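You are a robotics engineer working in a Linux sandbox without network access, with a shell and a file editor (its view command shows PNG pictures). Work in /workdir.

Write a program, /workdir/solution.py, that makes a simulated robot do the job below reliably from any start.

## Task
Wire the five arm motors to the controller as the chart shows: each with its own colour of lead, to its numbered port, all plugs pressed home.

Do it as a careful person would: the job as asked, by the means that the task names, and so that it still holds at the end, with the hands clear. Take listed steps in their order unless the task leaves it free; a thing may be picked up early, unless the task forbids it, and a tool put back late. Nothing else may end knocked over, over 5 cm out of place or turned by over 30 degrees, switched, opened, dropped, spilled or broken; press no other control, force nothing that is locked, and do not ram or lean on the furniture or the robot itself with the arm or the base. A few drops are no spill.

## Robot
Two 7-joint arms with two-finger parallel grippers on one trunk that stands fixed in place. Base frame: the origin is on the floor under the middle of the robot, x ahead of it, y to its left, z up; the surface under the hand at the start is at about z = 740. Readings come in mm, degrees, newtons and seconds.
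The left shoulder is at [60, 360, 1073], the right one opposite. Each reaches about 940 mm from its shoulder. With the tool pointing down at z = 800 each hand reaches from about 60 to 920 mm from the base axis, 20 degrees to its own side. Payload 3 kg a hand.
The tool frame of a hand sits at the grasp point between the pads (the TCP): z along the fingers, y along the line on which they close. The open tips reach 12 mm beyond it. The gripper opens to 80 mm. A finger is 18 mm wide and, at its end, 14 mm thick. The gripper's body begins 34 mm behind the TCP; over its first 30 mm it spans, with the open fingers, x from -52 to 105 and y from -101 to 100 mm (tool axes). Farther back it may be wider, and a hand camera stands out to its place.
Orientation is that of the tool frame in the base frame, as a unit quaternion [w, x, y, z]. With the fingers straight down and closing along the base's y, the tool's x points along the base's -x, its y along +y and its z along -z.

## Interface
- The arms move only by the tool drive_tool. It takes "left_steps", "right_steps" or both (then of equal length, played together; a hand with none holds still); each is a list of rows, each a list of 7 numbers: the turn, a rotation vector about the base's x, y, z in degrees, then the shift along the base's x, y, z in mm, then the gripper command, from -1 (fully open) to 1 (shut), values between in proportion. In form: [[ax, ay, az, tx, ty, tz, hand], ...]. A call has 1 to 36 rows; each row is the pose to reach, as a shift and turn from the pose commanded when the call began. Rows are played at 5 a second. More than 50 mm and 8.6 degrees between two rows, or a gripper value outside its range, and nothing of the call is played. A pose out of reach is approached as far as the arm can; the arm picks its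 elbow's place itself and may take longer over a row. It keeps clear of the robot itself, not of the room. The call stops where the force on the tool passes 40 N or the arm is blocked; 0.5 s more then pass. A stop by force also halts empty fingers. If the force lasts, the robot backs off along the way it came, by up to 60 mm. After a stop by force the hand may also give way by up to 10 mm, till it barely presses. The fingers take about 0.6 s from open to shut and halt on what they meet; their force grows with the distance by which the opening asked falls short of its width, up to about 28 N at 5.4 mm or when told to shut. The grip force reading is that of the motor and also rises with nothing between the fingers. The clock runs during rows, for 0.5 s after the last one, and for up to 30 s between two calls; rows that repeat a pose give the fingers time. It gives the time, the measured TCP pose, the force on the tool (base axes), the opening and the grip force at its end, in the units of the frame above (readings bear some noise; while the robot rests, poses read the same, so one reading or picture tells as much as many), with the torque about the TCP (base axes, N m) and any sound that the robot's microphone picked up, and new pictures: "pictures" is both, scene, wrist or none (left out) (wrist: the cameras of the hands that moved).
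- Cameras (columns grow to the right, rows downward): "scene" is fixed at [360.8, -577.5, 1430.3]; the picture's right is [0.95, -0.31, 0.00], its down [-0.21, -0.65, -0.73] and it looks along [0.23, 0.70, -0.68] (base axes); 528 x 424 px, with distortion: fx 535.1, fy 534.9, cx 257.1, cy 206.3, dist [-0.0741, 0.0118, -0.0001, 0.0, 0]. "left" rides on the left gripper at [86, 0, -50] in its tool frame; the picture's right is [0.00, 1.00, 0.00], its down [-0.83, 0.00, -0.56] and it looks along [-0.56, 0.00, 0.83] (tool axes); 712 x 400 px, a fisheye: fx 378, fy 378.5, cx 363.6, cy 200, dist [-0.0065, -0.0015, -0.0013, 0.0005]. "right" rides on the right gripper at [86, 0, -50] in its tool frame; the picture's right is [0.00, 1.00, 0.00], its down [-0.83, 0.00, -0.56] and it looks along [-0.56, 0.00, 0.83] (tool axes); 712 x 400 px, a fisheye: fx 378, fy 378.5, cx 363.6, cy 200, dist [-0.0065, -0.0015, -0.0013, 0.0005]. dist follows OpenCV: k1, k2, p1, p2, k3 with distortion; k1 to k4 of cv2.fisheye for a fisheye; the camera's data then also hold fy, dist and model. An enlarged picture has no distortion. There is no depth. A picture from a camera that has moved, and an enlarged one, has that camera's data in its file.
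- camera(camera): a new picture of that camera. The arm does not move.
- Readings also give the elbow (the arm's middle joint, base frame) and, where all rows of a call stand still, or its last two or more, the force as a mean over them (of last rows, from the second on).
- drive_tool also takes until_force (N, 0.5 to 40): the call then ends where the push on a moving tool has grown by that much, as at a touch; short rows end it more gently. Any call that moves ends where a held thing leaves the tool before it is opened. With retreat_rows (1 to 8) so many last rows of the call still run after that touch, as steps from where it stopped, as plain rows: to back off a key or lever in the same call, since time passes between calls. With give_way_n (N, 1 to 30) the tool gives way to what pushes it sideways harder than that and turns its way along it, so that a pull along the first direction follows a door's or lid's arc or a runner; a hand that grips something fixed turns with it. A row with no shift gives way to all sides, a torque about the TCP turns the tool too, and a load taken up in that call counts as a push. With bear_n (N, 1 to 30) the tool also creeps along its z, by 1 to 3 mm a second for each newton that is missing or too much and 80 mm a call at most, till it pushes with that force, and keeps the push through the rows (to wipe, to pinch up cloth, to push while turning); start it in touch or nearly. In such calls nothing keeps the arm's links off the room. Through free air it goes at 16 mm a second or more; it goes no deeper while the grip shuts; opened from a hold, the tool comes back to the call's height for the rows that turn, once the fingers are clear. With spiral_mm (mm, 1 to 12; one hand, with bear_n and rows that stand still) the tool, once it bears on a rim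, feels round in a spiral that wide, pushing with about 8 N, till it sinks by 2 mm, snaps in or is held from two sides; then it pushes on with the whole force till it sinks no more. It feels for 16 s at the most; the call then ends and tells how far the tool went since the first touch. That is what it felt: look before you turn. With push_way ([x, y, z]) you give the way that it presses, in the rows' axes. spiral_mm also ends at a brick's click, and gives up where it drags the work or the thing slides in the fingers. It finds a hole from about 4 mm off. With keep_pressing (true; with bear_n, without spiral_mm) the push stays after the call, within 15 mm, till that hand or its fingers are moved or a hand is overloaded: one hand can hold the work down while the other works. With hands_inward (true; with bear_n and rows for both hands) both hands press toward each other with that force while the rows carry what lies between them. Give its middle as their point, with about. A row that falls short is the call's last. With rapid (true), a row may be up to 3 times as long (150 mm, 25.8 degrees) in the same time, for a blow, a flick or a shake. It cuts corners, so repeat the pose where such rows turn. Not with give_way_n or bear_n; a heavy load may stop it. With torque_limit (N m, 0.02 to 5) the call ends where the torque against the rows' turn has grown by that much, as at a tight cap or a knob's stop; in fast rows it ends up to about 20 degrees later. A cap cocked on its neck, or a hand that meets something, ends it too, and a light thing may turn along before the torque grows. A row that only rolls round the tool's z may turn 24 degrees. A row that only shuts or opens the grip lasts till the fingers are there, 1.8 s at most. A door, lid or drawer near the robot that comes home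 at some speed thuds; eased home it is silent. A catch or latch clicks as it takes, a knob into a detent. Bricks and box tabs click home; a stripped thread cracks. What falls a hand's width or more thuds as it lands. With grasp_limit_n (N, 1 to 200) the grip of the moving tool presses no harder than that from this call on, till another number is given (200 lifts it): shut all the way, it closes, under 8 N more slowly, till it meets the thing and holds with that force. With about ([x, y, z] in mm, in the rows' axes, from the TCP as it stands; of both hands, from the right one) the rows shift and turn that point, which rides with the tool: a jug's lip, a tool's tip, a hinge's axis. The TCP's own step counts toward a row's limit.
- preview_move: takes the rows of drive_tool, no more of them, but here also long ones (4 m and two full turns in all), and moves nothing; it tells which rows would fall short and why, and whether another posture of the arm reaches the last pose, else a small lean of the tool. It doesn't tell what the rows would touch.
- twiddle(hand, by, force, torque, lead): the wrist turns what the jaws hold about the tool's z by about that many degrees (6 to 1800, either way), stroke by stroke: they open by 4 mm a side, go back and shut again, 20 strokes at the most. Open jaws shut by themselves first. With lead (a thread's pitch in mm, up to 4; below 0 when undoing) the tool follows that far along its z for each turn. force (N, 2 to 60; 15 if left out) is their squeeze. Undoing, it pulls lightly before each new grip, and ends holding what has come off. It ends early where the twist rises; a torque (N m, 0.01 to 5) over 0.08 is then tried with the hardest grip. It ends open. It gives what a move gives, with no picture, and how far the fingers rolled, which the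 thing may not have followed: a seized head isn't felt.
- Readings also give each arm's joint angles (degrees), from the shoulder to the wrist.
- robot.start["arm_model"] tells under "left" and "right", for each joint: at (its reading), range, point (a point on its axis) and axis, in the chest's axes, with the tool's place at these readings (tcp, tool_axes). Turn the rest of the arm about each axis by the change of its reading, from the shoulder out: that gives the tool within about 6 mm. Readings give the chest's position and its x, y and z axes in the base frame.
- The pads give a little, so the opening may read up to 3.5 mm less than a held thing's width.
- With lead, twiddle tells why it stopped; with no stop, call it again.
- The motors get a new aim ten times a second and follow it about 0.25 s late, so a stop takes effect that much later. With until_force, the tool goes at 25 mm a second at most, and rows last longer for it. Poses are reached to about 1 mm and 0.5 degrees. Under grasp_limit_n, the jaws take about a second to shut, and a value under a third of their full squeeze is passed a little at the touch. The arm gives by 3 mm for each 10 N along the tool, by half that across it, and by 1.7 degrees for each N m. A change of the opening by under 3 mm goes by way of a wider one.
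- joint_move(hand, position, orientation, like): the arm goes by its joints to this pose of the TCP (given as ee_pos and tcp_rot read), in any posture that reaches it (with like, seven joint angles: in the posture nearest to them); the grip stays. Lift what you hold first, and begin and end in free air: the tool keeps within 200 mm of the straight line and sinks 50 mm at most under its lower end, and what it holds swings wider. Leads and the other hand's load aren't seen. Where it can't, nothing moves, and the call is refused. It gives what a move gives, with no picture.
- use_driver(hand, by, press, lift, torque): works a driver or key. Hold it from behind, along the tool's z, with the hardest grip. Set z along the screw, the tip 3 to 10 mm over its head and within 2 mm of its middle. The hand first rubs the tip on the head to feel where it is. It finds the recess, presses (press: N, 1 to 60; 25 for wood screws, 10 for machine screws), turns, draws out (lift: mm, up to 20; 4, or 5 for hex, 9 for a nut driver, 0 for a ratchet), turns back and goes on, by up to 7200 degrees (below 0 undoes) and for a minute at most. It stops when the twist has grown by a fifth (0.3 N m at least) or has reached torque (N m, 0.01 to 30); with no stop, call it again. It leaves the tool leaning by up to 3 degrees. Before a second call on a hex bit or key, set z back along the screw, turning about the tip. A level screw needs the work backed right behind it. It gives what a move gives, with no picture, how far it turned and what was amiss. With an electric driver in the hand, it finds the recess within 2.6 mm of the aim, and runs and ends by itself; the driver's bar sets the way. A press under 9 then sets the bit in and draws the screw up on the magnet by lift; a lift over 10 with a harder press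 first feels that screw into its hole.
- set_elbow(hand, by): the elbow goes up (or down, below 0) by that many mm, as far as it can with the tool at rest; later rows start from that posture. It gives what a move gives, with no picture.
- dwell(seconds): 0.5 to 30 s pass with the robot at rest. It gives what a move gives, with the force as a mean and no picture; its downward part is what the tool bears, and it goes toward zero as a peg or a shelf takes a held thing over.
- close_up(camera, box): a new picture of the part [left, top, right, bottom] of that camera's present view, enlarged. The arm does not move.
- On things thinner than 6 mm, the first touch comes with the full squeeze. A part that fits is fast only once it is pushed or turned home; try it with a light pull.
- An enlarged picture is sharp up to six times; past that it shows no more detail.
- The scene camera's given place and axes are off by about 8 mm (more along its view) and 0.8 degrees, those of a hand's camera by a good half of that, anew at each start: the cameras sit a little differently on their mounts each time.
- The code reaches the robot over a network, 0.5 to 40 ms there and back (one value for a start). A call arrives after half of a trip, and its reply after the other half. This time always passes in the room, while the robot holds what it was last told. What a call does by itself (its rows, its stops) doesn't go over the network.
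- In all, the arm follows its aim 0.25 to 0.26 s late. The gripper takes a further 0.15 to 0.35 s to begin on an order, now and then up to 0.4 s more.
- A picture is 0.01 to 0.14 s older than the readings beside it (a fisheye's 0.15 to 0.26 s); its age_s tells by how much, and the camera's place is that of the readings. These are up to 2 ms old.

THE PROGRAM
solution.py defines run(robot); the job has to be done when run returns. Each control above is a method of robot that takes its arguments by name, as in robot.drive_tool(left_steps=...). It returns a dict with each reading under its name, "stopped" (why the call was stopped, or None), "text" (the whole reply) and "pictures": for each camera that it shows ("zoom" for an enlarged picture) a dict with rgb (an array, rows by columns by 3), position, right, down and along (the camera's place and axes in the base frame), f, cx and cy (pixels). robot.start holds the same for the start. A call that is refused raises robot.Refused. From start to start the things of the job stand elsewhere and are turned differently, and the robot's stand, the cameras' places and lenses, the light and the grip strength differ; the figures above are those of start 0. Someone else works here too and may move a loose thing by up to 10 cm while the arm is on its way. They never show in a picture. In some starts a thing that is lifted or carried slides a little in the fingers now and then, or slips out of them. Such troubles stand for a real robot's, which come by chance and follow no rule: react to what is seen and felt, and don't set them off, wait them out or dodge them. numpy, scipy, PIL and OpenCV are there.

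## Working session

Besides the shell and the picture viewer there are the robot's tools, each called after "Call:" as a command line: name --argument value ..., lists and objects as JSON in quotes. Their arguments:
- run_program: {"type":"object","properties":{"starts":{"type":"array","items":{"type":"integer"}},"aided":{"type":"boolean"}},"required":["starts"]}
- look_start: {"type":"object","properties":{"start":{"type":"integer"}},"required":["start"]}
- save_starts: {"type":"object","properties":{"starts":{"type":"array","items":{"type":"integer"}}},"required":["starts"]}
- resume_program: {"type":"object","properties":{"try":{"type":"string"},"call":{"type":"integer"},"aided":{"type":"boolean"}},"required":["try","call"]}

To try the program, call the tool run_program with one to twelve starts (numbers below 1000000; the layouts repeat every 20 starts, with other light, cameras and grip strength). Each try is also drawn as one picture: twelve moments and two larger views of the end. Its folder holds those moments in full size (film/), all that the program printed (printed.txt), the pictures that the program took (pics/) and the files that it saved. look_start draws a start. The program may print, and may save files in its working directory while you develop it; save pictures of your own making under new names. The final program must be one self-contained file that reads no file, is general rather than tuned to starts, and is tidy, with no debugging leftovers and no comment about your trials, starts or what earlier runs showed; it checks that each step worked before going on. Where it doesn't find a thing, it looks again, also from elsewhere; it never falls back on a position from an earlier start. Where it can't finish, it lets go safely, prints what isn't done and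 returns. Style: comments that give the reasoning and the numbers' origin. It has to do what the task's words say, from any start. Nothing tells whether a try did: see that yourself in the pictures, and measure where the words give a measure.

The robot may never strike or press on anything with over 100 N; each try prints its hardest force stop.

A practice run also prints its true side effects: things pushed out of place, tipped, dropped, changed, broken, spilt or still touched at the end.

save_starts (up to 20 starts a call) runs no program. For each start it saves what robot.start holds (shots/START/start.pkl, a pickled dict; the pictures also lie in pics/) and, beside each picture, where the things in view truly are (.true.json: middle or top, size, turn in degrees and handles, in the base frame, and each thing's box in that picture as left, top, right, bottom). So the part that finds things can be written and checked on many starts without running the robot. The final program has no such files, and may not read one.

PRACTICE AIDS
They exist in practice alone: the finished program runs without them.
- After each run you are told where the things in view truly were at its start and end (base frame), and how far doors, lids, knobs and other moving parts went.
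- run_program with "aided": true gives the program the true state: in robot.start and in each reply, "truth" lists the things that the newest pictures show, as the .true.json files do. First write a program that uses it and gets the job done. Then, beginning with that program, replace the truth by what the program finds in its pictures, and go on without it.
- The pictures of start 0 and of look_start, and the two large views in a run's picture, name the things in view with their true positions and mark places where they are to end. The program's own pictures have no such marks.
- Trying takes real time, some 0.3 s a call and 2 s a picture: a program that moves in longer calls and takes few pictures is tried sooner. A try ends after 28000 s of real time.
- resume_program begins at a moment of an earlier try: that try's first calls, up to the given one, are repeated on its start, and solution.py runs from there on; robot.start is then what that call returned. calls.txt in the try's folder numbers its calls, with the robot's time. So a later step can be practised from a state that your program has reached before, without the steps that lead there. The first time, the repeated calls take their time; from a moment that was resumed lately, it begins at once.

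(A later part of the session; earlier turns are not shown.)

```bash
cd /workdir && ls && wc -l src/*.py && cat build.py && cat dev/lg.sh && ls runs 2>/dev/null | tail -20
```

```text
build.py
dev
m.png
m2.png
m_left0.png
m_left1.png
m_right0.png
m_right1.png
m_scene0.png
m_scene1.png
p.out
p1.out
p2.out
pics
runs
shots
solution.py
src
start0
  373 src/a_base.py
  205 src/b_plugs.py
  166 src/c_arms.py
  511 src/d_job.py
 1255 total
"""build.py [final] [assist] [state=path] [stop=expr] [extra=file]"""
import sys, base64, re
args = dict(a.split('=', 1) if '=' in a else (a, 1) for a in sys.argv[1:])
text = ''.join(open('src/' + f).read() for f in ('a_base.py', 'b_plugs.py', 'c_arms.py', 'd_job.py'))
if 'final' not in args:
    st = args.get('state')
    text += f"\nASSIST = {'assist' in args}\nSTOP = {args.get('stop')!r}\nONLY = {args.get('only')!r}\nCALL0 = {int(re.findall(r'state_([0-9]+)', st)[0]) if st else 0}\n"
    text += f"STATE = {base64.b64encode(open(st, 'rb').read()) if st else None!r}\n" + open('dev/hooks.py').read()
    if 'extra' in args: text += open(args['extra']).read()
compile(text, 'solution.py', 'exec')
open('solution.py', 'w').write(text)
#!/bin/bash
# lg.sh run from to
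awk -v a=$2 -v b=$3 '{ if (match($0,/#[0-9]+/)) n=substr($0,RSTART+1,RLENGTH-1)+0; if (n>=a && n<=b) print }' runs/$1/log.txt | sed -E "${F:-s/ F\[[^]]*\]//g}; s/ +/ /g; s/\[ /[/g; s/'//g; s/, /,/g; s/\[(SHOULDER|ELBOW|WRIST|GRIPPER|WAIST|[1-5])(,[A-Z1-5]+)*\]//" | cut -c1-${W:-200}
022_start23
022_start26
023_start22
023_start23
023_start26
023_start28
024_start21
024_start23
024_start26
024_start28
025_start40
025_start46
026_start40
026_start46
027_start31
027_start40
028_start41
028_start42
029_start53
029_start59
```

```bash
cd /workdir && cat src/a_base.py
```

```text
"""Wire five arm motors to their controller, as the chart on the table shows.

A lead lies flat, but its plugs go into the sockets from above, so both plugs need a new grip.
For each lead the arm that will reach its port is the "port hand", the other the "motor hand":

1. The port hand lifts the lead by one plug, so that the other plug hangs nose down.
2. The motor hand takes the hanging plug from the side and offers its rear to the port hand,
   which lets the first plug go and grips this one from behind.
3. The motor hand takes the plug that now hangs, slanting, so that it can set it from the front.
4. The port hand presses its plug into the port, then the motor hand its plug into the motor.

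The next step always follows from what the hands are felt to hold, so a slip only sets the
sequence back. Lengths are in mm, angles in degrees. Sizes of things were measured in pictures.
"""
import itertools

import cv2
import numpy as np
from scipy.ndimage import uniform_filter1d
from scipy.optimize import least_squares, linear_sum_assignment
from scipy.signal import fftconvolve
from scipy.spatial.transform import Rotation

HANDS = ('left', 'right')
SIDE = {'left': 1, 'right': -1}
OTHER = {'left': 'right', 'right': 'left'}
UP = np.array([0.0, 0.0, 1.0])
COLOURS = ('red', 'yellow', 'green', 'blue', 'white')
MOTORS = ('WAIST', 'SHOULDER', 'ELBOW', 'WRIST', 'GRIPPER')
PORTS = ('1', '2', '3', '4', '5')

# Board frame: origin in the rim of the middle motor's socket, x toward the controller, z up.
# Motors and ports both count from the left, 62 apart; the rims are 50 above the table.
SOCKETS = {name: np.array([x, 62.0 * (2 - row), 0.0])
           for x, names in ((0, MOTORS), (109, PORTS)) for row, name in enumerate(names)}
BOARD_HEIGHT = 50
TABLE_Z = 740

# Plug frame: origin in the body's front face, z along the nose, y across the 17 mm width.
BODY, NOSE = 24.0, 7.7


class Trouble(Exception):
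    """A step did not work; the job goes on from whatever the hands still hold."""


# ---------------------------------------------------------------------------------- geometry

def unit(v):
    return v / (np.linalg.norm(v, axis=-1, keepdims=True) + 1e-12)


def turn(vector):
    return Rotation.from_rotvec(vector, degrees=True).as_matrix()


def rotvec(R):
    return Rotation.from_matrix(R).as_rotvec(degrees=True)


def heading(angle):
    return np.array([np.cos(np.radians(angle)), np.sin(np.radians(angle)), 0.0])


def azimuth(v):
    return np.degrees(np.arctan2(v[1], v[0]))


def elevation(v):
    return np.degrees(np.arctan2(v[2], np.hypot(v[0], v[1])))


def wrap(angle, period=360):
    return (angle + period / 2) % period - period / 2


def aim(angle, pitch):
    """Tool axes for fingers that point toward an azimuth and down by pitch, the camera below."""
    ahead, t = heading(angle), np.radians(pitch)
    x, z = -UP * np.cos(t) - ahead * np.sin(t), ahead * np.cos(t) - UP * np.sin(t)
    return np.column_stack([x, np.cross(z, x), z])


def inward(hand):
    return -90 * SIDE[hand]


def grid(*axes):
    return np.stack(np.meshgrid(*axes, indexing='ij'), -1).astype(float)


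class Pose:
    """A frame's origin p and axes R; calling it carries points out of that frame."""

    def __init__(self, p, R=np.eye(3)):
        self.p, self.R = np.array(p, float), R

    def __call__(self, points):
        return self.p + np.asarray(points) @ self.R.T

    def __matmul__(self, other):
        return Pose(self(other.p), self.R @ other.R)

    def __add__(self, shift):
        return Pose(self.p + shift, self.R)

    def inverse(self):
        return Pose(-self.p @ self.R, self.R.T)

    def back(self, distance):
        return self + -distance * self.R[:, 2]


def depth_in(points, low, high):
    """How far points lie inside a box; below zero outside it."""
    return np.minimum(points - low, np.subtract(high, points)).min(-1)


# ---------------------------------------------------------------------------------- pictures

class View:
    """A picture with its camera. seat: the mount's error (shift, turn) in the camera's axes."""

    def __init__(self, picture, seat=np.zeros(6)):
        self.picture, self.rgb = picture, picture['rgb']
        axes = np.array([picture[k] for k in ('right', 'down', 'along')], float).T
        self.position = picture['position'] + axes @ seat[:3]
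        self.axes = axes @ turn(seat[3:])
        self.focal = np.array([picture['f'], picture.get('fy', picture['f'])])
        self.centre = np.array([picture['cx'], picture['cy']])

    def project(self, points):
        X = (points - self.position) @ self.axes
        r = np.hypot(X[..., 0], X[..., 1]) + 1e-9
        k = self.picture.get('dist', (0, 0))
        if self.picture.get('model') == 'fisheye':
            t = np.arctan2(r, X[..., 2])
            spread = t * np.polyval([k[3], k[2], k[1], k[0], 1], t * t)
        else:
            t = r / np.maximum(X[..., 2], 1e-3)
            spread = t * np.polyval([k[1], k[0], 1], np.minimum(t * t, 1))
        return self.centre + self.focal * X[..., :2] * (spread / r)[..., None]

    def ray(self, pixel):
        """The line of sight through a pixel of an enlarged (undistorted) picture."""
        return self.axes @ unit(np.r_[(pixel - self.centre) / self.focal, 1.0])

    def scale(self, point):
        """Pixels for each mm at that point."""
        return self.focal[0] / np.linalg.norm(point - self.position)

    def sample(self, image, points):
        """The image's values where the points appear; NaN outside it."""
        uv = self.project(points).astype(np.float32)
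        values = cv2.remap(image.astype(np.float32, copy=False), uv.reshape(-1, *uv.shape[-2:]),
                           None, cv2.INTER_LINEAR, borderValue=(np.nan,) * 4)
        return values.reshape(uv.shape[:-1] + image.shape[2:])


def tint(rgb, colour):
    """How much each pixel has a lead's colour, 0 to 1. Ratios keep shade from mattering."""
    r, g, b = np.moveaxis(rgb.astype(np.float32), -1, 0)
    total = r + g + b + 30
    # The second number is the excess that the lead's plastic shows. The other terms keep out
    # orange, bare wood and the mat's bluish green. White is what has no other colour.
    excess, full = {'red': (r - np.maximum(g, b) - 2 * np.abs(g - b), 0.3),
                    'yellow': (np.minimum(r, g) - b - 0.5 * np.abs(r - g) - 0.06 * total, 0.2),
                    'green': (g - np.maximum(r, b) - 0.7 * np.maximum(b - r, 0), 0.17),
                    'blue': (b - np.maximum(r, g) - 0.03 * total, 0.16),
                    'white': (total, 4)}[colour]
    return np.clip(excess / total / full, 0, 1)


def correlate(image, pattern):
    return fftconvolve(image, pattern[::-1, ::-1].conj(), 'valid').real


def blobs(mask, least_width):
    """Areas and centres (column, row) of the mask's parts that are at least that many px wide."""
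    disc = cv2.getStructuringElement(cv2.MORPH_ELLIPSE, (int(least_width) | 1,) * 2)
    solid = cv2.morphologyEx(mask.astype(np.uint8), cv2.MORPH_OPEN, disc)
    _, _, stats, centres = cv2.connectedComponentsWithStats(solid)
    return zip(stats[1:, cv2.CC_STAT_AREA], centres[1:])


# --------------------------------------------------------------------------- board and chart

MOTOR_ROW = ([-24, -145, -50], [18, 145, 0])
CONTROLLER = ([79, -148, -50], [133, 148, 0])


def search(points, rate, middle, span, steps):
    """The best rated upright pose for a pattern of points, and its rating.

    middle and span are x, y and yaw, steps the first grid's; finer grids follow round the best.
    """
    best, span, steps = (np.array(v, float) for v in (middle, span, steps))
    for _ in range(3):
        tried = best + grid(*map(np.arange, -span, span + 1e-6, steps)).reshape(-1, 3)
        turned = points @ turn(tried[:, 2:] * UP).transpose(0, 2, 1)
        score = np.nan_to_num(rate(turned + (tried * [1, 1, 0])[:, None]), nan=-1)
        best, span, steps = tried[score.argmax()], 2 * steps, steps / 3
    return Pose(best * [1, 1, 0], turn(best[2] * UP)), score.max()


def find_board(views):
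    """The board's pose to about 15 mm: two rows whose tops are dark in every view."""
    rows = 62 * np.arange(-2, 3)
    # Pairs of points inside and outside an edge, off the print: both rears and both ends.
    edges = [(grid([7], rows), grid([28], rows)), (grid([118], rows), grid([146], rows))]
    edges += [(grid([-4, 6, 104, 113, 122], [134 * end]), grid([-4, 6, 104, 113, 122], [160 * end]))
              for end in (-1, 1)]
    points = np.c_[np.concatenate([side.reshape(5, 2) for edge in edges for side in edge]),
                   np.full(40, TABLE_Z + BOARD_HEIGHT)]
    images = []
    for view in views:
        _, g, b = np.moveaxis(view.rgb + 10.0, -1, 0)
        light = np.log(np.clip(g, 55, 120)) + 2 * np.clip(1 - b / g, 0.05, 0.25)  # the mat counts as light
        images.append(cv2.GaussianBlur(light, (0, 0), 4))

    def rate(world):
        light = np.fmax.reduce([view.sample(image, world) for view, image in zip(views, images)])
        contrast = np.diff(light.reshape(-1, 4, 2, 5), axis=2)[:, :, 0]
        return contrast.mean((1, 2)) - 0.5 * contrast.std((1, 2))

    place, score = search(points, rate, [600, 0, 0], [204, 300, 30], [12, 12, 6])
    if score < 0.2:
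        raise Trouble('the board is not in sight')
    return place + (TABLE_Z + BOARD_HEIGHT) * UP


def find_socket(view, place, radius, sizes=(1,)):
    """The middle of a socket's bright rim (9.1 x 14.3, 0.85 wide) near a pose, or None."""
    pitch = 0.25
    n = int(radius / pitch)
    plane = grid(np.arange(-26 - n, 27 + n), np.arange(-37 - n, 38 + n), [0])[:, :, 0] * pitch
    flat = view.sample(view.rgb[..., 0], place(plane))
    if np.isnan(flat).mean() > 0.6:
        return None
    flat, scores = np.nan_to_num(flat).astype(float), []
    for size in sizes:
        outside = (np.abs(plane[n:-n, n:-n, :2]) / size - [4.55, 7.15]).max(-1)
        band = 1.0 * ((outside > -1) & (outside < 1.5))
        rim = np.clip(1.4 - np.abs(outside + 0.425) / 0.5, 0, 1)
        rim = band * (rim - np.average(rim, weights=band))
        spread = correlate(flat ** 2 + 1, band) - correlate(flat, band) ** 2 / band.sum()
        scores.append(correlate(flat, rim) / np.sqrt(spread * (rim ** 2).sum()))
    score = max(scores, key=np.max)
    i, j = np.unravel_index(score.argmax(), score.shape)
    if score[i, j] < 0.65 or not (0 < i < 2 * n and 0 < j < 2 * n):
        return None
    peak = [(c - a) / (2 * (2 * b - a - c) + 1e-9)
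            for a, b, c in (score[i - 1:i + 2, j], score[i, j - 1:j + 2])]
    return place([(i + peak[0] - n) * pitch, (j + peak[1] - n) * pitch, 0])


def calibrate(board, pictures):
    """The board's exact pose and both cameras' seats, from (hand, picture) pairs of the board.

    A seat error turns with the hand and the board does not, which tells the two apart.
    """
    def unpack(x):
        return (Pose(board.p + x[:3], turn(x[3] * UP) @ board.R),
                {'left': x[4:10], 'right': x[10:16]}, x[16:].reshape(-1, 3))

    def misses(x):
        place, seats, wobble = unpack(x)
        views = [View(picture, seats[hand]) for hand, picture in pictures]
        seen = [(view.project(place(rims[:, :3]) + shift) - rims[:, 3:]).ravel() / view.scale(place.p) / 0.12
                for view, shift, rims in zip(views, wobble, sightings)]
        # Rims are found to about 0.12, each picture's pose is off by about 0.4, and the table's
        # height is given.
        return np.concatenate(seen + [wobble.ravel() / 0.4, [x[2] / 0.4],
                                      x[4:16] / np.tile([8, 8, 8, 0.6, 0.6, 0.6], 2)])

    x = np.zeros(16 + 3 * len(pictures))
    # At first a camera may sit 12 mm too high or low, which changes a rim's size by 6 %.
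    for radius, sizes in ((26, (0.95, 1, 1.05)), (4, (1,))):
        place, seats, _ = unpack(x)
        sightings = []
        for hand, picture in pictures:
            view = View(picture, seats[hand])
            rims = [(socket, find_socket(view, place @ Pose(socket), radius, sizes))
                    for socket in SOCKETS.values()]
            sightings.append(np.reshape([[*socket, *view.project(rim)] for socket, rim in rims
                                         if rim is not None], (-1, 5)))
        if min(sum(len(rims) for (owner, _), rims in zip(pictures, sightings) if owner == hand)
               for hand in HANDS) < 8:
            raise Trouble('too few sockets are seen')
        for loss in ('soft_l1', 'cauchy'):
            x = least_squares(misses, x, loss=loss, f_scale=2, max_nfev=25).x
    return unpack(x)[:2]


# The chart is an A3 sheet that leans back by 28. Chart frame: origin under the middle of the
# sheet, x to the rear, y to the reader's left. ROWS are measured up the sheet.
SLOPE = np.array([np.sin(np.radians(28)), 0, np.cos(np.radians(28))])
ROWS = 209 - 44.5 * np.arange(5)


def on_sheet(right, up):
    across, along = np.meshgrid(right, up)
    return along[..., None] * SLOPE - across[..., None] * np.array([0, 1, 0])


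def find_chart(views, board):
    """The chart's pose, by its column of colour bars and of digits on even paper."""
    ink = on_sheet([-50, -30, -10, 80, 100, 121, 165], ROWS).reshape(-1, 3)
    paper = np.concatenate([on_sheet([-203, -64, 137, 195], ROWS).reshape(-1, 3),
                            on_sheet([-45, 35, 115], ROWS - 18).reshape(-1, 3),
                            on_sheet([-45, 115], ROWS + 18).reshape(-1, 3)])
    images = [cv2.GaussianBlur(np.log(view.rgb.min(-1) + 15.0), (0, 0), 1.5) for view in views]

    def rate(world):
        light = np.array([view.sample(image, world) for view, image in zip(views, images)])
        dark, even = np.split(np.nan_to_num(light, nan=4.0), [len(ink)], -1)
        return (even.mean(-1) - dark.mean(-1) - 0.5 * even.std(-1)).mean(0)

    table = (board.p[2] - BOARD_HEIGHT) * UP
    place, score = search(np.concatenate([ink, paper]) + table, rate,
                          [*board([270, 0, 0])[:2], 0], [140, 276, 30], [10, 12, 6])
    if score < 0.3:
        raise Trouble('the chart is not in sight')
    return place + table


def glyphs(ink, shape):
    """The ink's bounding box at a standard size, ready to be correlated."""
    rows, columns = np.flatnonzero(ink.sum(1) > 1), np.flatnonzero(ink.sum(0) > 1)
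    if min(len(rows), len(columns)) < 3:
        return np.zeros(shape[0] * shape[1])
    box = ink[rows[0]:rows[-1] + 1, columns[0]:columns[-1] + 1].astype(np.float32)
    box = cv2.GaussianBlur(cv2.resize(box, shape, interpolation=cv2.INTER_AREA), (0, 0), 1.2)
    return unit(box.ravel() - box.mean())


def likeness(cell, words, shape):
    """How well the print in a cell of the chart matches each of the words."""
    grey = np.nan_to_num(cell.mean(-1))
    seen = glyphs(grey < np.percentile(grey, [5, 90]).mean(), shape)
    # The chart's letters have no serifs, but its 1 has a foot.
    drawn = [cv2.putText(np.zeros((80, 400), np.uint8), word, (10, 62),
                         cv2.FONT_HERSHEY_COMPLEX if word == '1' else cv2.FONT_HERSHEY_SIMPLEX,
                         2, 1, 7) for word in words]
    return [seen @ glyphs(ink, shape) for ink in drawn]


def read_chart(views, chart):
    """[(motor, colour, port)]. Each value is used once, which settles doubtful ones."""
    scores = np.zeros((3, 5, 5))
    for view, (row, up) in itertools.product(views, enumerate(ROWS)):
        def cell(left, right, half):
            sheet = on_sheet(np.arange(left, right, 0.5), up - np.arange(-half, half, 0.5))
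            return view.sample(view.rgb, chart(sheet))
        bar = np.nan_to_num(cell(85, 120, 6))
        scores[0, row] += likeness(cell(-202, -63, 16), MOTORS, (80, 14))
        scores[1, row] += [tint(bar, colour).mean() for colour in COLOURS]
        scores[2, row] += likeness(cell(142, 190, 19), PORTS, (14, 20))
    picks = [linear_sum_assignment(score, maximize=True)[1] for score in scores]
    # Swapping any two rows' values must make the reading clearly worse.
    for score, pick in zip(scores / len(views), picks):
        chosen = score[:, pick]
        loss = chosen.diagonal() + chosen.diagonal()[:, None] - chosen - chosen.T
        if loss[~np.eye(5, dtype=bool)].min() < 0.1:
            raise Trouble('the chart cannot be read')
    return [(MOTORS[m], COLOURS[c], PORTS[p]) for m, c, p in zip(*picks)]


def chart_depth(points, chart):
    """How far points lie inside the chart's stand (420 wide, 193 deep, 265 high)."""
    local = chart.inverse()(points)
    behind = local[..., 0] * SLOPE[2] - local[..., 2] * SLOPE[0]
    return np.minimum(behind, depth_in(local, [0, -210, -50], [193, 210, 265]))
```

```bash
cd /workdir && cat src/b_plugs.py src/c_arms.py
```

```text
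# ------------------------------------------------------------------------------------- plugs

# Body, nose and the cable's black boot as rounded boxes: middle, half sizes, radius of the edges.
PARTS = (([0, 0, -BODY / 2], [6.35, 8.65, BODY / 2 + 0.15], 2.2),
         ([0, 0, NOSE / 2 - 2], [3.3, 5.6, NOSE / 2 + 2.1], 1.0),
         ([0, 0, -BODY - 3.5], [3.15, 3.15, 6.5], 3.15))
MIDDLE = [0, 0, -BODY / 2]


def plug_edges():
    """Places along all edges: the rounding's axis, its direction, both faces, radius, part."""
    rows = []
    for part, (middle, half, radius) in enumerate(PARTS):
        for a, b, c in ((0, 1, 2), (1, 2, 0), (2, 0, 1)):
            length = half[a] - radius - 0.5
            for sb, sc, t in itertools.product((-1, 1), (-1, 1), np.linspace(-1, 1, int(half[a]))):
                along, one, two = np.eye(3)[[a, b, c]] * [[1], [sb], [sc]]
                core = middle + along * t * length + one * (half[b] - radius) + two * (half[c] - radius)
                if length > 0 and (part != 1 or core[2] > 0.5):
                    rows.append((core, along, one, two, radius, part))
    return [np.array(column) for column in zip(*rows)]


EDGES = plug_edges()


def plug_outline(eyes):
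    """Edge points, their normals across the line of sight and their weights, for each eye."""
    core, along, one, two, radius, part = EDGES
    sight = core - eyes[:, None]
    faces = ((sight * one).sum(-1) < 0).astype(int) + ((sight * two).sum(-1) < 0)
    normal = unit(np.cross(along, sight))
    normal *= np.sign((normal * (one + two)).sum(-1) + 1e-9)[..., None]
    points = core + radius[:, None] * np.where((faces == 1)[..., None], normal, unit(one + two))
    # An edge with one face in view is an outline; with two it is a crease, which shows less.
    weight = ((faces == 1) + 0.3 * (faces == 2) * (part < 2)) * np.linalg.norm(
        np.cross(along, unit(sight)), axis=-1)
    for k, (middle, half, _) in enumerate(PARTS):
        ends = [(np.add(middle, np.multiply(half, end)) - points) / (eyes[:, None] - points + 1e-9)
                for end in (-1, 1)]
        weight *= (part == k) | (np.minimum(*ends).max(-1).clip(0) > np.maximum(*ends).min(-1))
    return points, normal, weight


def fit_plug(view, colour, seeds, slack, shows=None):
    """(score, pose) of the plug whose edges match the picture best; the score is their share.

    Each seed is drawn to ever nearer edges. slack: how far it is expected to be off, along and
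    about the plug's axes. shows: tells which points are not covered by fingers or a socket.
    """
    p0, R0 = np.array([seed.p for seed in seeds]), np.array([seed.R for seed in seeds])
    p, R = p0, R0
    image = np.dstack([1.8 * np.log(view.rgb + np.float32(100)), 0.7 * tint(view.rgb, colour)])
    stiff = np.diag(1 / np.r_[slack[:3], np.radians(slack[3:])] ** 2)
    steps = np.linspace(-1, 1, 14)
    between = (steps[1:] + steps[:-1]) / 2
    for reach, rounds, kept in ((4.5, 2, 40), (3, 2, 20), (2, 2, 10), (1.4, 2, 6), (1, 2, 6), (0.7, 3, 1)):
        reach = max(reach, 3.5 / view.scale(p[0]))  # an edge is some 3 px wide
        blurred = cv2.GaussianBlur(image, (0, 0), max(0.5, 0.08 * reach * view.scale(p[0])))
        for _ in range(rounds):
            points, normal, weight = plug_outline(np.einsum('sji,sj->si', R, view.position - p))
            world, across = p[:, None] + points @ R.transpose(0, 2, 1), normal @ R.transpose(0, 2, 1)
            if shows:
                weight *= shows(world)
            profile = view.sample(blurred, world[:, :, None] + across[:, :, None] * reach * steps[:, None])
            jump = np.nan_to_num(np.linalg.norm(np.diff(profile, axis=2), axis=-1))
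            faint = 0.02 + 4 * np.percentile(jump, 25)  # less than this is shading or grain
            jump = np.maximum(jump - np.median(jump, axis=-1, keepdims=True), 0)
            best = (np.sqrt(jump) * np.exp(-between ** 2)).argmax(-1).clip(1, len(between) - 2)
            a, b, c = (np.take_along_axis(jump, best[..., None] + k, -1)[..., 0] for k in (-1, 0, 1))
            offset = reach * (between[best] + (steps[1] - steps[0]) * (c - a) / (a + b + c + 1e-6))
            clear = weight * (1 - 1 / (1 + ((a + b + c) / faint) ** 2))
            J = np.concatenate([normal, np.cross(points, normal)], -1)
            drift = np.c_[np.einsum('sji,sj->si', R, p - p0), np.radians(rotvec(R0.transpose(0, 2, 1) @ R))]
            miss = offset
            for width in (0.6, 0.3, 0.2):
                trust = clear / (1 + (miss / (width * reach)) ** 2) ** 2 / (0.7 * reach) ** 2
                JW = J.transpose(0, 2, 1) * trust[:, None]
                move = np.linalg.solve(JW @ J + stiff,
                                       JW @ offset[..., None] - stiff @ drift[..., None])[..., 0]
                miss = offset - np.einsum('ski,si->sk', J, move)
            p, R = p + np.einsum('sij,sj->si', R, move[:, :3]), R @ turn(np.degrees(move[:, 3:]))
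        score = (clear * np.exp(-(miss / (0.3 * reach)) ** 2)).sum(1) / (weight.sum(1) + 1)
        p, R, p0, R0 = (array[np.argsort(-score)[:kept]] for array in (p, R, p0, R0))
    return score.max(), Pose(p[0], R[0])


def hanging_plug(view, colour, guess, spread=1):
    """(score, pose) of a plug that hangs somewhere in the view, about as the guess does.

    White plugs hardly differ from a wall, but their edges are sharp. So outlines of many
    attitudes and sizes are slid over the directions of the picture's edges, to seed the fit.
    """
    middle = guess(MIDDLE)
    shrink = 0.8 / view.scale(middle)  # to 1.25 mm a pixel
    image = cv2.GaussianBlur(np.log(view.rgb + np.float32(20)), (0, 0), 1.2)
    # As a squared complex number a gradient keeps its direction and loses its sign.
    field = ((cv2.Scharr(image, -1, 1, 0) + 1j * cv2.Scharr(image, -1, 0, 1)) ** 2).sum(2)
    field /= abs(field) + 12 * np.median(abs(field)) + 0.01
    field = cv2.resize(np.dstack([field.real, field.imag, abs(field), tint(view.rgb, colour)]),
                       None, None, shrink, shrink, cv2.INTER_AREA)
    # A body is plain, unlike a poster, or has more of its colour than the thin cable can show.
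    likely = np.maximum(1 - cv2.medianBlur(np.uint8(255 * field[..., 2]), 11) / 255,
                        2 * cv2.blur(field[..., 3], (11, 11)) - 0.5)[5:-5, 5:-5]
    field = np.pad(cv2.GaussianBlur(field[..., :2], (0, 0), 0.9) @ np.complex64([1, 1j]), 20)
    field /= abs(field) + 0.15  # or the cable, which is all edge, would outshine the plug
    sight = middle - view.position
    level = unit(np.cross(sight, UP))
    poses, matches = [], []
    for far, yaw, sway, nod in itertools.product(
            1.13 ** np.arange(-1 - spread, 2 + spread), (0, 45, 90, 135),
            12 * np.arange(-1 - 2 * spread, 2 + 2 * spread), 20 * np.arange(-0.5 - spread, 1 + spread)):
        R = turn(sway * np.cross(level, UP) + nod * level) @ turn(yaw * UP) @ guess.R
        pose = Pose(view.position + far * sight, R).back(-BODY / 2)
        points, normal, weight = (part[0] for part in plug_outline(pose.inverse()([view.position])))
        at = view.project(pose(points))
        across = unit(view.project(pose(points + 0.1 * normal)) - at) @ [1, 1j]
        pattern = np.zeros((51, 51), np.complex64)
        column, row = np.rint((at - view.project(middle)) * shrink + 25).astype(int).clip(0, 50).T
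        weight = weight * (2 - EDGES[1][:, 2])  # crosswise edges tell it from cable and wood grain
        np.add.at(pattern, (row, column), across ** 2 * weight / np.sqrt(weight.sum()))
        poses.append(pose)
        matches.append(correlate(field, pattern))
    # A lamp or a finger may match best, so the seeds are shared out among several places.
    pixels, seeds = grid(*map(np.arange, likely.shape)), []
    off = np.linalg.norm(pixels - view.project(middle)[::-1] * shrink + 5, axis=-1)
    matches = matches * np.float32(likely * np.exp(-(off / 110) ** 2))  # it seldom hangs over 50 from the guess
    for share in (40, 20, 15, 10, 10):
        near = np.linalg.norm(pixels - pixels.reshape(-1, 2)[matches.max(0).argmax()], axis=-1) < 18
        for k in np.argsort(-matches[:, near].max(1))[:share]:
            ray = view.ray((pixels[near][matches[k, near].argmax(), ::-1] + 25.5 - 20) / shrink)
            swing = turn(np.degrees(np.cross(unit(sight), ray)))
            seeds.append(Pose(view.position, swing) @ (poses[k] + -view.position))
        matches[:, near] = 0

    def fit(seeds, turn_slack):
        score, plug = fit_plug(view, colour, seeds, [12, 12, 12, 15, 15, turn_slack])
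        return score * (1 if is_colour(body_colour(view, plug), colour) else 0.7), plug

    fits = [fit(seeds, 25)]
    # A plug turned the other way has much the same outline, so all turns get a second chance.
    first = fits[0][1]
    fits.append(fit([first @ Pose([0, 0, 0], turn(yaw * UP)) + far * (first.p - view.position)
                     for yaw in range(0, 180, 15) for far in (-0.05, 0, 0.05)], 15))
    # Few true fits score under 0.62; then the search is widened once.
    if spread == 1 and max(score for score, _ in fits) < 0.62:
        fits.append(hanging_plug(view, colour, guess, 2))
    return max(fits, key=lambda fit: fit[0])


def held_plug(view, colour, tool, last):
    """(score, pose) of a plug between the pads; it can only have slid or turned in their plane."""
    def shows(points):
        inside = tool.inverse()(points)  # the pads dent and hide the outline
        return (((depth_in(inside, [-11, -99, -99], [11, 99, 13]) < 0) | (abs(inside[..., 1]) < 7))
                & np.isfinite(view.sample(view.rgb[..., 0], points)))

    seeds = [tool @ Pose(last.p + [x, 0, z]) @ Pose([0, 0, 0], last.R) @ Pose(MIDDLE, turn([0, tilt, 0]))
             @ Pose(np.negative(MIDDLE))
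             for x in (-4, 0, 4) for z in (-4, 0, 4) for tilt in (-15, 0, 15)]
    return fit_plug(view, colour, seeds, [6, 1, 6, 2, 15, 2], shows)


def body_colour(view, plug):
    """The mean colour of a plug's body."""
    return view.sample(view.rgb, plug(grid([-2, 2], [-3, 0, 3], [-16, -12, -8]))).mean((0, 1, 2))


def is_colour(rgb, colour):
    return max(COLOURS, key=lambda other: tint(rgb, other)) == colour


def lying_plugs(view, colour, surface):
    """[(score, pose)] of that colour's plugs whose middles lie on a 1 mm grid of points.

    Laid on that surface, a body's blob is centred whatever the viewpoint. White is brighter than
    mat and wood in its weakest channel, at a level that depends on the exposure.
    """
    flat, levels = ((view.sample(view.rgb.min(-1), surface), (55, 72, 94, 122, 158, 205)) if colour == 'white'
                    else (view.sample(tint(view.rgb, colour), surface), (0.3, 0.55)))
    middles, found = [np.divide(flat.shape, 2)], []  # the grid is laid round the likeliest place
    for level in levels:
        for area, (j, i) in blobs(flat > level, 9):
            if 200 < area < 1300 and all(np.hypot(i - k, j - m) > 4 for k, m in middles):
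                middles.append((i, j))
    for middle in (surface[int(i), int(j)] for i, j in middles if np.isfinite(flat[int(i), int(j)])):
        seeds = [Pose(middle, aim(angle, 0)).back(back - BODY / 2)
                 for angle in range(0, 360, 20) for back in (-2, 3, 8)]
        score, plug = fit_plug(view, colour, seeds, [0.5, 8, 8, 20, 2, 2])
        body = body_colour(view, plug @ Pose([-3, 0, 0]))
        boot = view.sample(view.rgb, plug(grid([-2], [-1.5, 0, 1.5], [-27, -29, -31]))).max(-1).min()
        # With colour and black boot, plugs score over 0.85 and patches of mat or wood about 0.55.
        score += 0.3 * tint(body, colour) + 0.25 * min(np.log((body.max() + 10) / (boot + 10)), 1.5)
        if score > 0.8 and is_colour(body, colour):
            found.append((score, plug))
    return found


def is_home(view, colour, home):
    """Whether that colour's plug sits in a socket; one that is not latched stands 6 proud."""
    score, plug = fit_plug(view, colour, [home.back(proud) for proud in (0, 3.5, 7)], [1, 1, 4, 2, 2, 2],
                           lambda points: points[..., 2] > home.p[2] + 0.5)
    return score > 0.3 and plug.p[2] < home.p[2] + 3 and is_colour(body_colour(view, plug), colour)


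# -------------------------------------------------------------------------------------- arms

def reach_left(hand, pose):
    """How far the arm is from being stretched out at a pose; the lengths are the arm model's."""
    way = pose.back(207).p - [60, 360 * SIDE[hand], 1073]
    along = way @ pose.R[:, 2]
    # The last joint lets the hand point from 209 inward to 119 outward of the arm's direction;
    # 10 of that are kept for a hand that leans.
    swing = wrap((azimuth(pose.R[:, 1]) - 90 - azimuth(way)) * SIDE[hand] + 45)
    return min(719 - np.hypot(along, np.linalg.norm(way - along * pose.R[:, 2]) - 88),
               3 * (154 - abs(swing)))


def hand_points(opening):
    """Corners of the fingers, and of body, camera and wrist, in the tool's frame."""
    fingers = grid([-9, 9], np.outer([-1, 1], opening / 2 + np.array([0, 14])).ravel(), [12, -10])
    bulk = [grid([-32, 32], np.linspace(-100, 100, 9), [-34, -100]), grid([-52], [-35, 35], [-53, -89]),
            grid([83, 111], [-14, 14], [-56, -84]), grid([-50, 0, 50], [-50, 0, 50], [-140, -200])]
    return fingers.reshape(-1, 3), np.concatenate([part.reshape(-1, 3) for part in bulk])


def rows_for(start, poses):
    return [[*rotvec(pose.R @ start.R.T), *(pose.p - start.p)] for pose in poses]


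class Arms:
    """Moves, grips, pictures and sounds of both arms."""

    def __init__(self, robot):
        self.robot, self.reading = robot, robot.start
        self.opening = dict.fromkeys(HANDS, 80)
        self.seats = dict.fromkeys(HANDS, np.zeros(6))
        self.first = {hand: (self.pose(hand), robot.start['pictures'][hand]) for hand in HANDS}
        self.sounds, self.shut = [], set()
        self.asked = {hand: self.pose(hand).p for hand in HANDS}

    def pose(self, hand):
        w, *xyz = self.reading[hand + '_tcp_rot']
        return Pose(self.reading[hand + '_ee_pos'], Rotation.from_quat([*xyz, w]).as_matrix())

    def width(self, hand):
        return self.reading[hand + '_gripper_width']

    def force(self, hand):
        return self.reading[hand + '_ft_force']

    def drive(self, rows, **options):
        """Play each hand's rows (turn and shift); returns why the call was stopped, or None."""
        steps = {hand + '_steps': [[*map(float, row), 1 - self.opening[hand] / 40] for row in rows[hand]]
                 for hand in rows}
        gripping = [hand for hand in self.shut if self.width(hand) > 10]
        self.reading = self.robot.drive_tool(**steps, **options)
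        for line in self.reading['text'].splitlines():
            if line.startswith('heard'):
                self.sounds += [sound for sound in ('snap', 'pop') if sound in line]
        stop = self.reading['stopped']
        for hand in rows:
            self.asked[hand] = (self.pose(hand).p if stop or 'bear_n' in options
                                else self.asked[hand] + rows[hand][-1][3:])
        if any(self.width(hand) < 10 for hand in gripping):
            raise Trouble('a plug slipped from the fingers')
        return stop

    def go(self, *legs, step=45, rest=1, gentle=False, **options):
        """Move through legs, each {hand: pose}, by step mm a row; True if a touch ended it.

        The joints stick within a millimetre or two of their aim, at random, so the start is
        taken half way between where the hand was sent and where it is.
        Yaw is interpolated within the wrist's range and never the short way across its stop.
        A gentle path is averaged over five rows, one swing of a hanging lead, which calms it.
        """
        def state(hand, pose):
            yaw, roll, pitch = Rotation.from_matrix(pose.R @ aim(0, 0).T).as_euler('ZXY', degrees=True)
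            return np.r_[pose.p, wrap(yaw + 70 * SIDE[hand]), roll, pitch]

        def pose_of(hand, values):
            R = Rotation.from_euler('ZXY', values[3:] - [70 * SIDE[hand], 0, 0], degrees=True)
            return Pose(values[:3], R.as_matrix() @ aim(0, 0))

        hands = [hand for hand in HANDS if any(hand in leg for leg in legs)]
        for hand in hands:
            self.asked[hand] = (self.asked[hand] + self.pose(hand).p) / 2
        corners = [{hand: Pose(self.asked[hand], self.pose(hand).R) for hand in hands}]
        for leg in legs:
            corners.append({**corners[-1], **leg})
        states = np.array([[state(hand, corner[hand]) for hand in hands] for corner in corners])
        change = np.diff(states, axis=0)
        # A row may be 50 mm and 8.6 degrees long; the first and last two are eased.
        times = np.r_[0, np.maximum(np.linalg.norm(change[..., :3], axis=-1) / step,
                                    np.linalg.norm(change[..., 3:], axis=-1) / 7).max(1).cumsum()]
        speeds = np.r_[0.25, 0.6, np.ones(int(times[-1])), 0.6, 0.25] if times[-1] > 1 else np.ones(1)
        ticks = times[-1] * np.r_[0, speeds.cumsum() / speeds.sum(), np.ones(rest)]
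        states = np.apply_along_axis(lambda column: np.interp(ticks, times, column), 0, states)
        if gentle:
            states = uniform_filter1d(states, 5, axis=0, mode='nearest', origin=2)
        paths = {hand: [pose_of(hand, values) for values in states[:, k]] for k, hand in enumerate(hands)}
        for k in range(0, len(ticks) - 1, 36):
            stop = self.drive({hand: rows_for(path[k], path[k + 1:k + 37]) for hand, path in paths.items()},
                              **options)
            if stop and 'as much as was asked' in stop:
                return True
            if stop:
                # The way the arms came is the only one that is known to be free.
                k = min(range(len(ticks)), key=lambda k: sum(sum(self.miss(hand, paths[hand][k])) for hand in hands))
                self.drive({hand: rows_for(self.pose(hand), path[k::-1][:4]) for hand, path in paths.items()})
                raise Trouble(stop)
        if not options and any(self.miss(hand, corners[-1][hand])[0] > 12 for hand in hands):
            raise Trouble('an arm fell short')
        return False

    def miss(self, hand, goal):
        pose = self.pose(hand)
        return np.linalg.norm(goal.p - pose.p), np.linalg.norm(rotvec(goal.R @ pose.R.T))

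    def settle(self, hand, goal, within):
        """Correct the pose until it reads right, but never against a touch (noise is under 2 N)."""
        for _ in range(6):
            shift, angle = self.miss(hand, goal)
            if (shift < within and angle < within + 0.3) or np.linalg.norm(self.force(hand)) > 3:
                break
            self.go({hand: goal}, step=15, rest=0)

    def creep(self, hand, goal):
        """The last stretch of a way. A touch just short of the goal will do, an earlier one not."""
        if not self.go({hand: goal}, step=5, rest=0, until_force=7):
            self.settle(hand, goal, 1.3)
        elif self.miss(hand, goal)[0] > 5:
            raise Trouble('the hand touched something')

    def jaws(self, hand, opening):
        """Set the opening (0 grips) and return the width that the fingers come to."""
        self.opening[hand] = opening
        self.shut.discard(hand)
        self.drive({hand: np.zeros((1, 6))})
        if not opening:
            self.shut.add(hand)
        return self.width(hand)

    def untwist(self):
        """Left to itself an arm winds round: its elbow toward a wall, its wrist over to a stop.

        Meanwhile the hand strays by up to 110, so it has to be that high over the board.
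        """
        for hand in HANDS:
            joints = self.reading[hand + '_joint angles']
            like = [joints[0] + joints[2] - 15, joints[1], 15, *joints[3:]]
            if abs(joints[4]) > 120 and joints[5] < 0:
                like[4:] = wrap(joints[4] + 180), -joints[5], wrap(joints[6] + 225) - 45
            if np.abs(np.subtract(like, joints)).max() > 25 and self.pose(hand).p[2] > 900:
                self.reading = self.robot.joint_move(hand=hand, position=self.reading[hand + '_ee_pos'],
                                                     orientation=self.reading[hand + '_tcp_rot'], like=like)

    def look(self, hand):
        return View(self.robot.camera(camera=hand)['pictures'][hand], self.seats[hand])

    def zoom(self, hand, point, radius):
        """An enlarged view round a point. The camera rides on the hand, so any picture aims it."""
        tool, picture = self.first[hand]
        view, point = View(picture, self.seats[hand]), (tool @ self.pose(hand).inverse())(point)
        size = np.array(view.rgb.shape[1::-1])
        half = min(radius * view.scale(point), size[1] / 2)
        centre = view.project(point).clip(half, size - half)
        reply = self.robot.close_up(camera=hand, box=[int(v) for v in (*centre - half, *centre + half)])
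        return View(reply['pictures']['zoom'], self.seats[hand])
```

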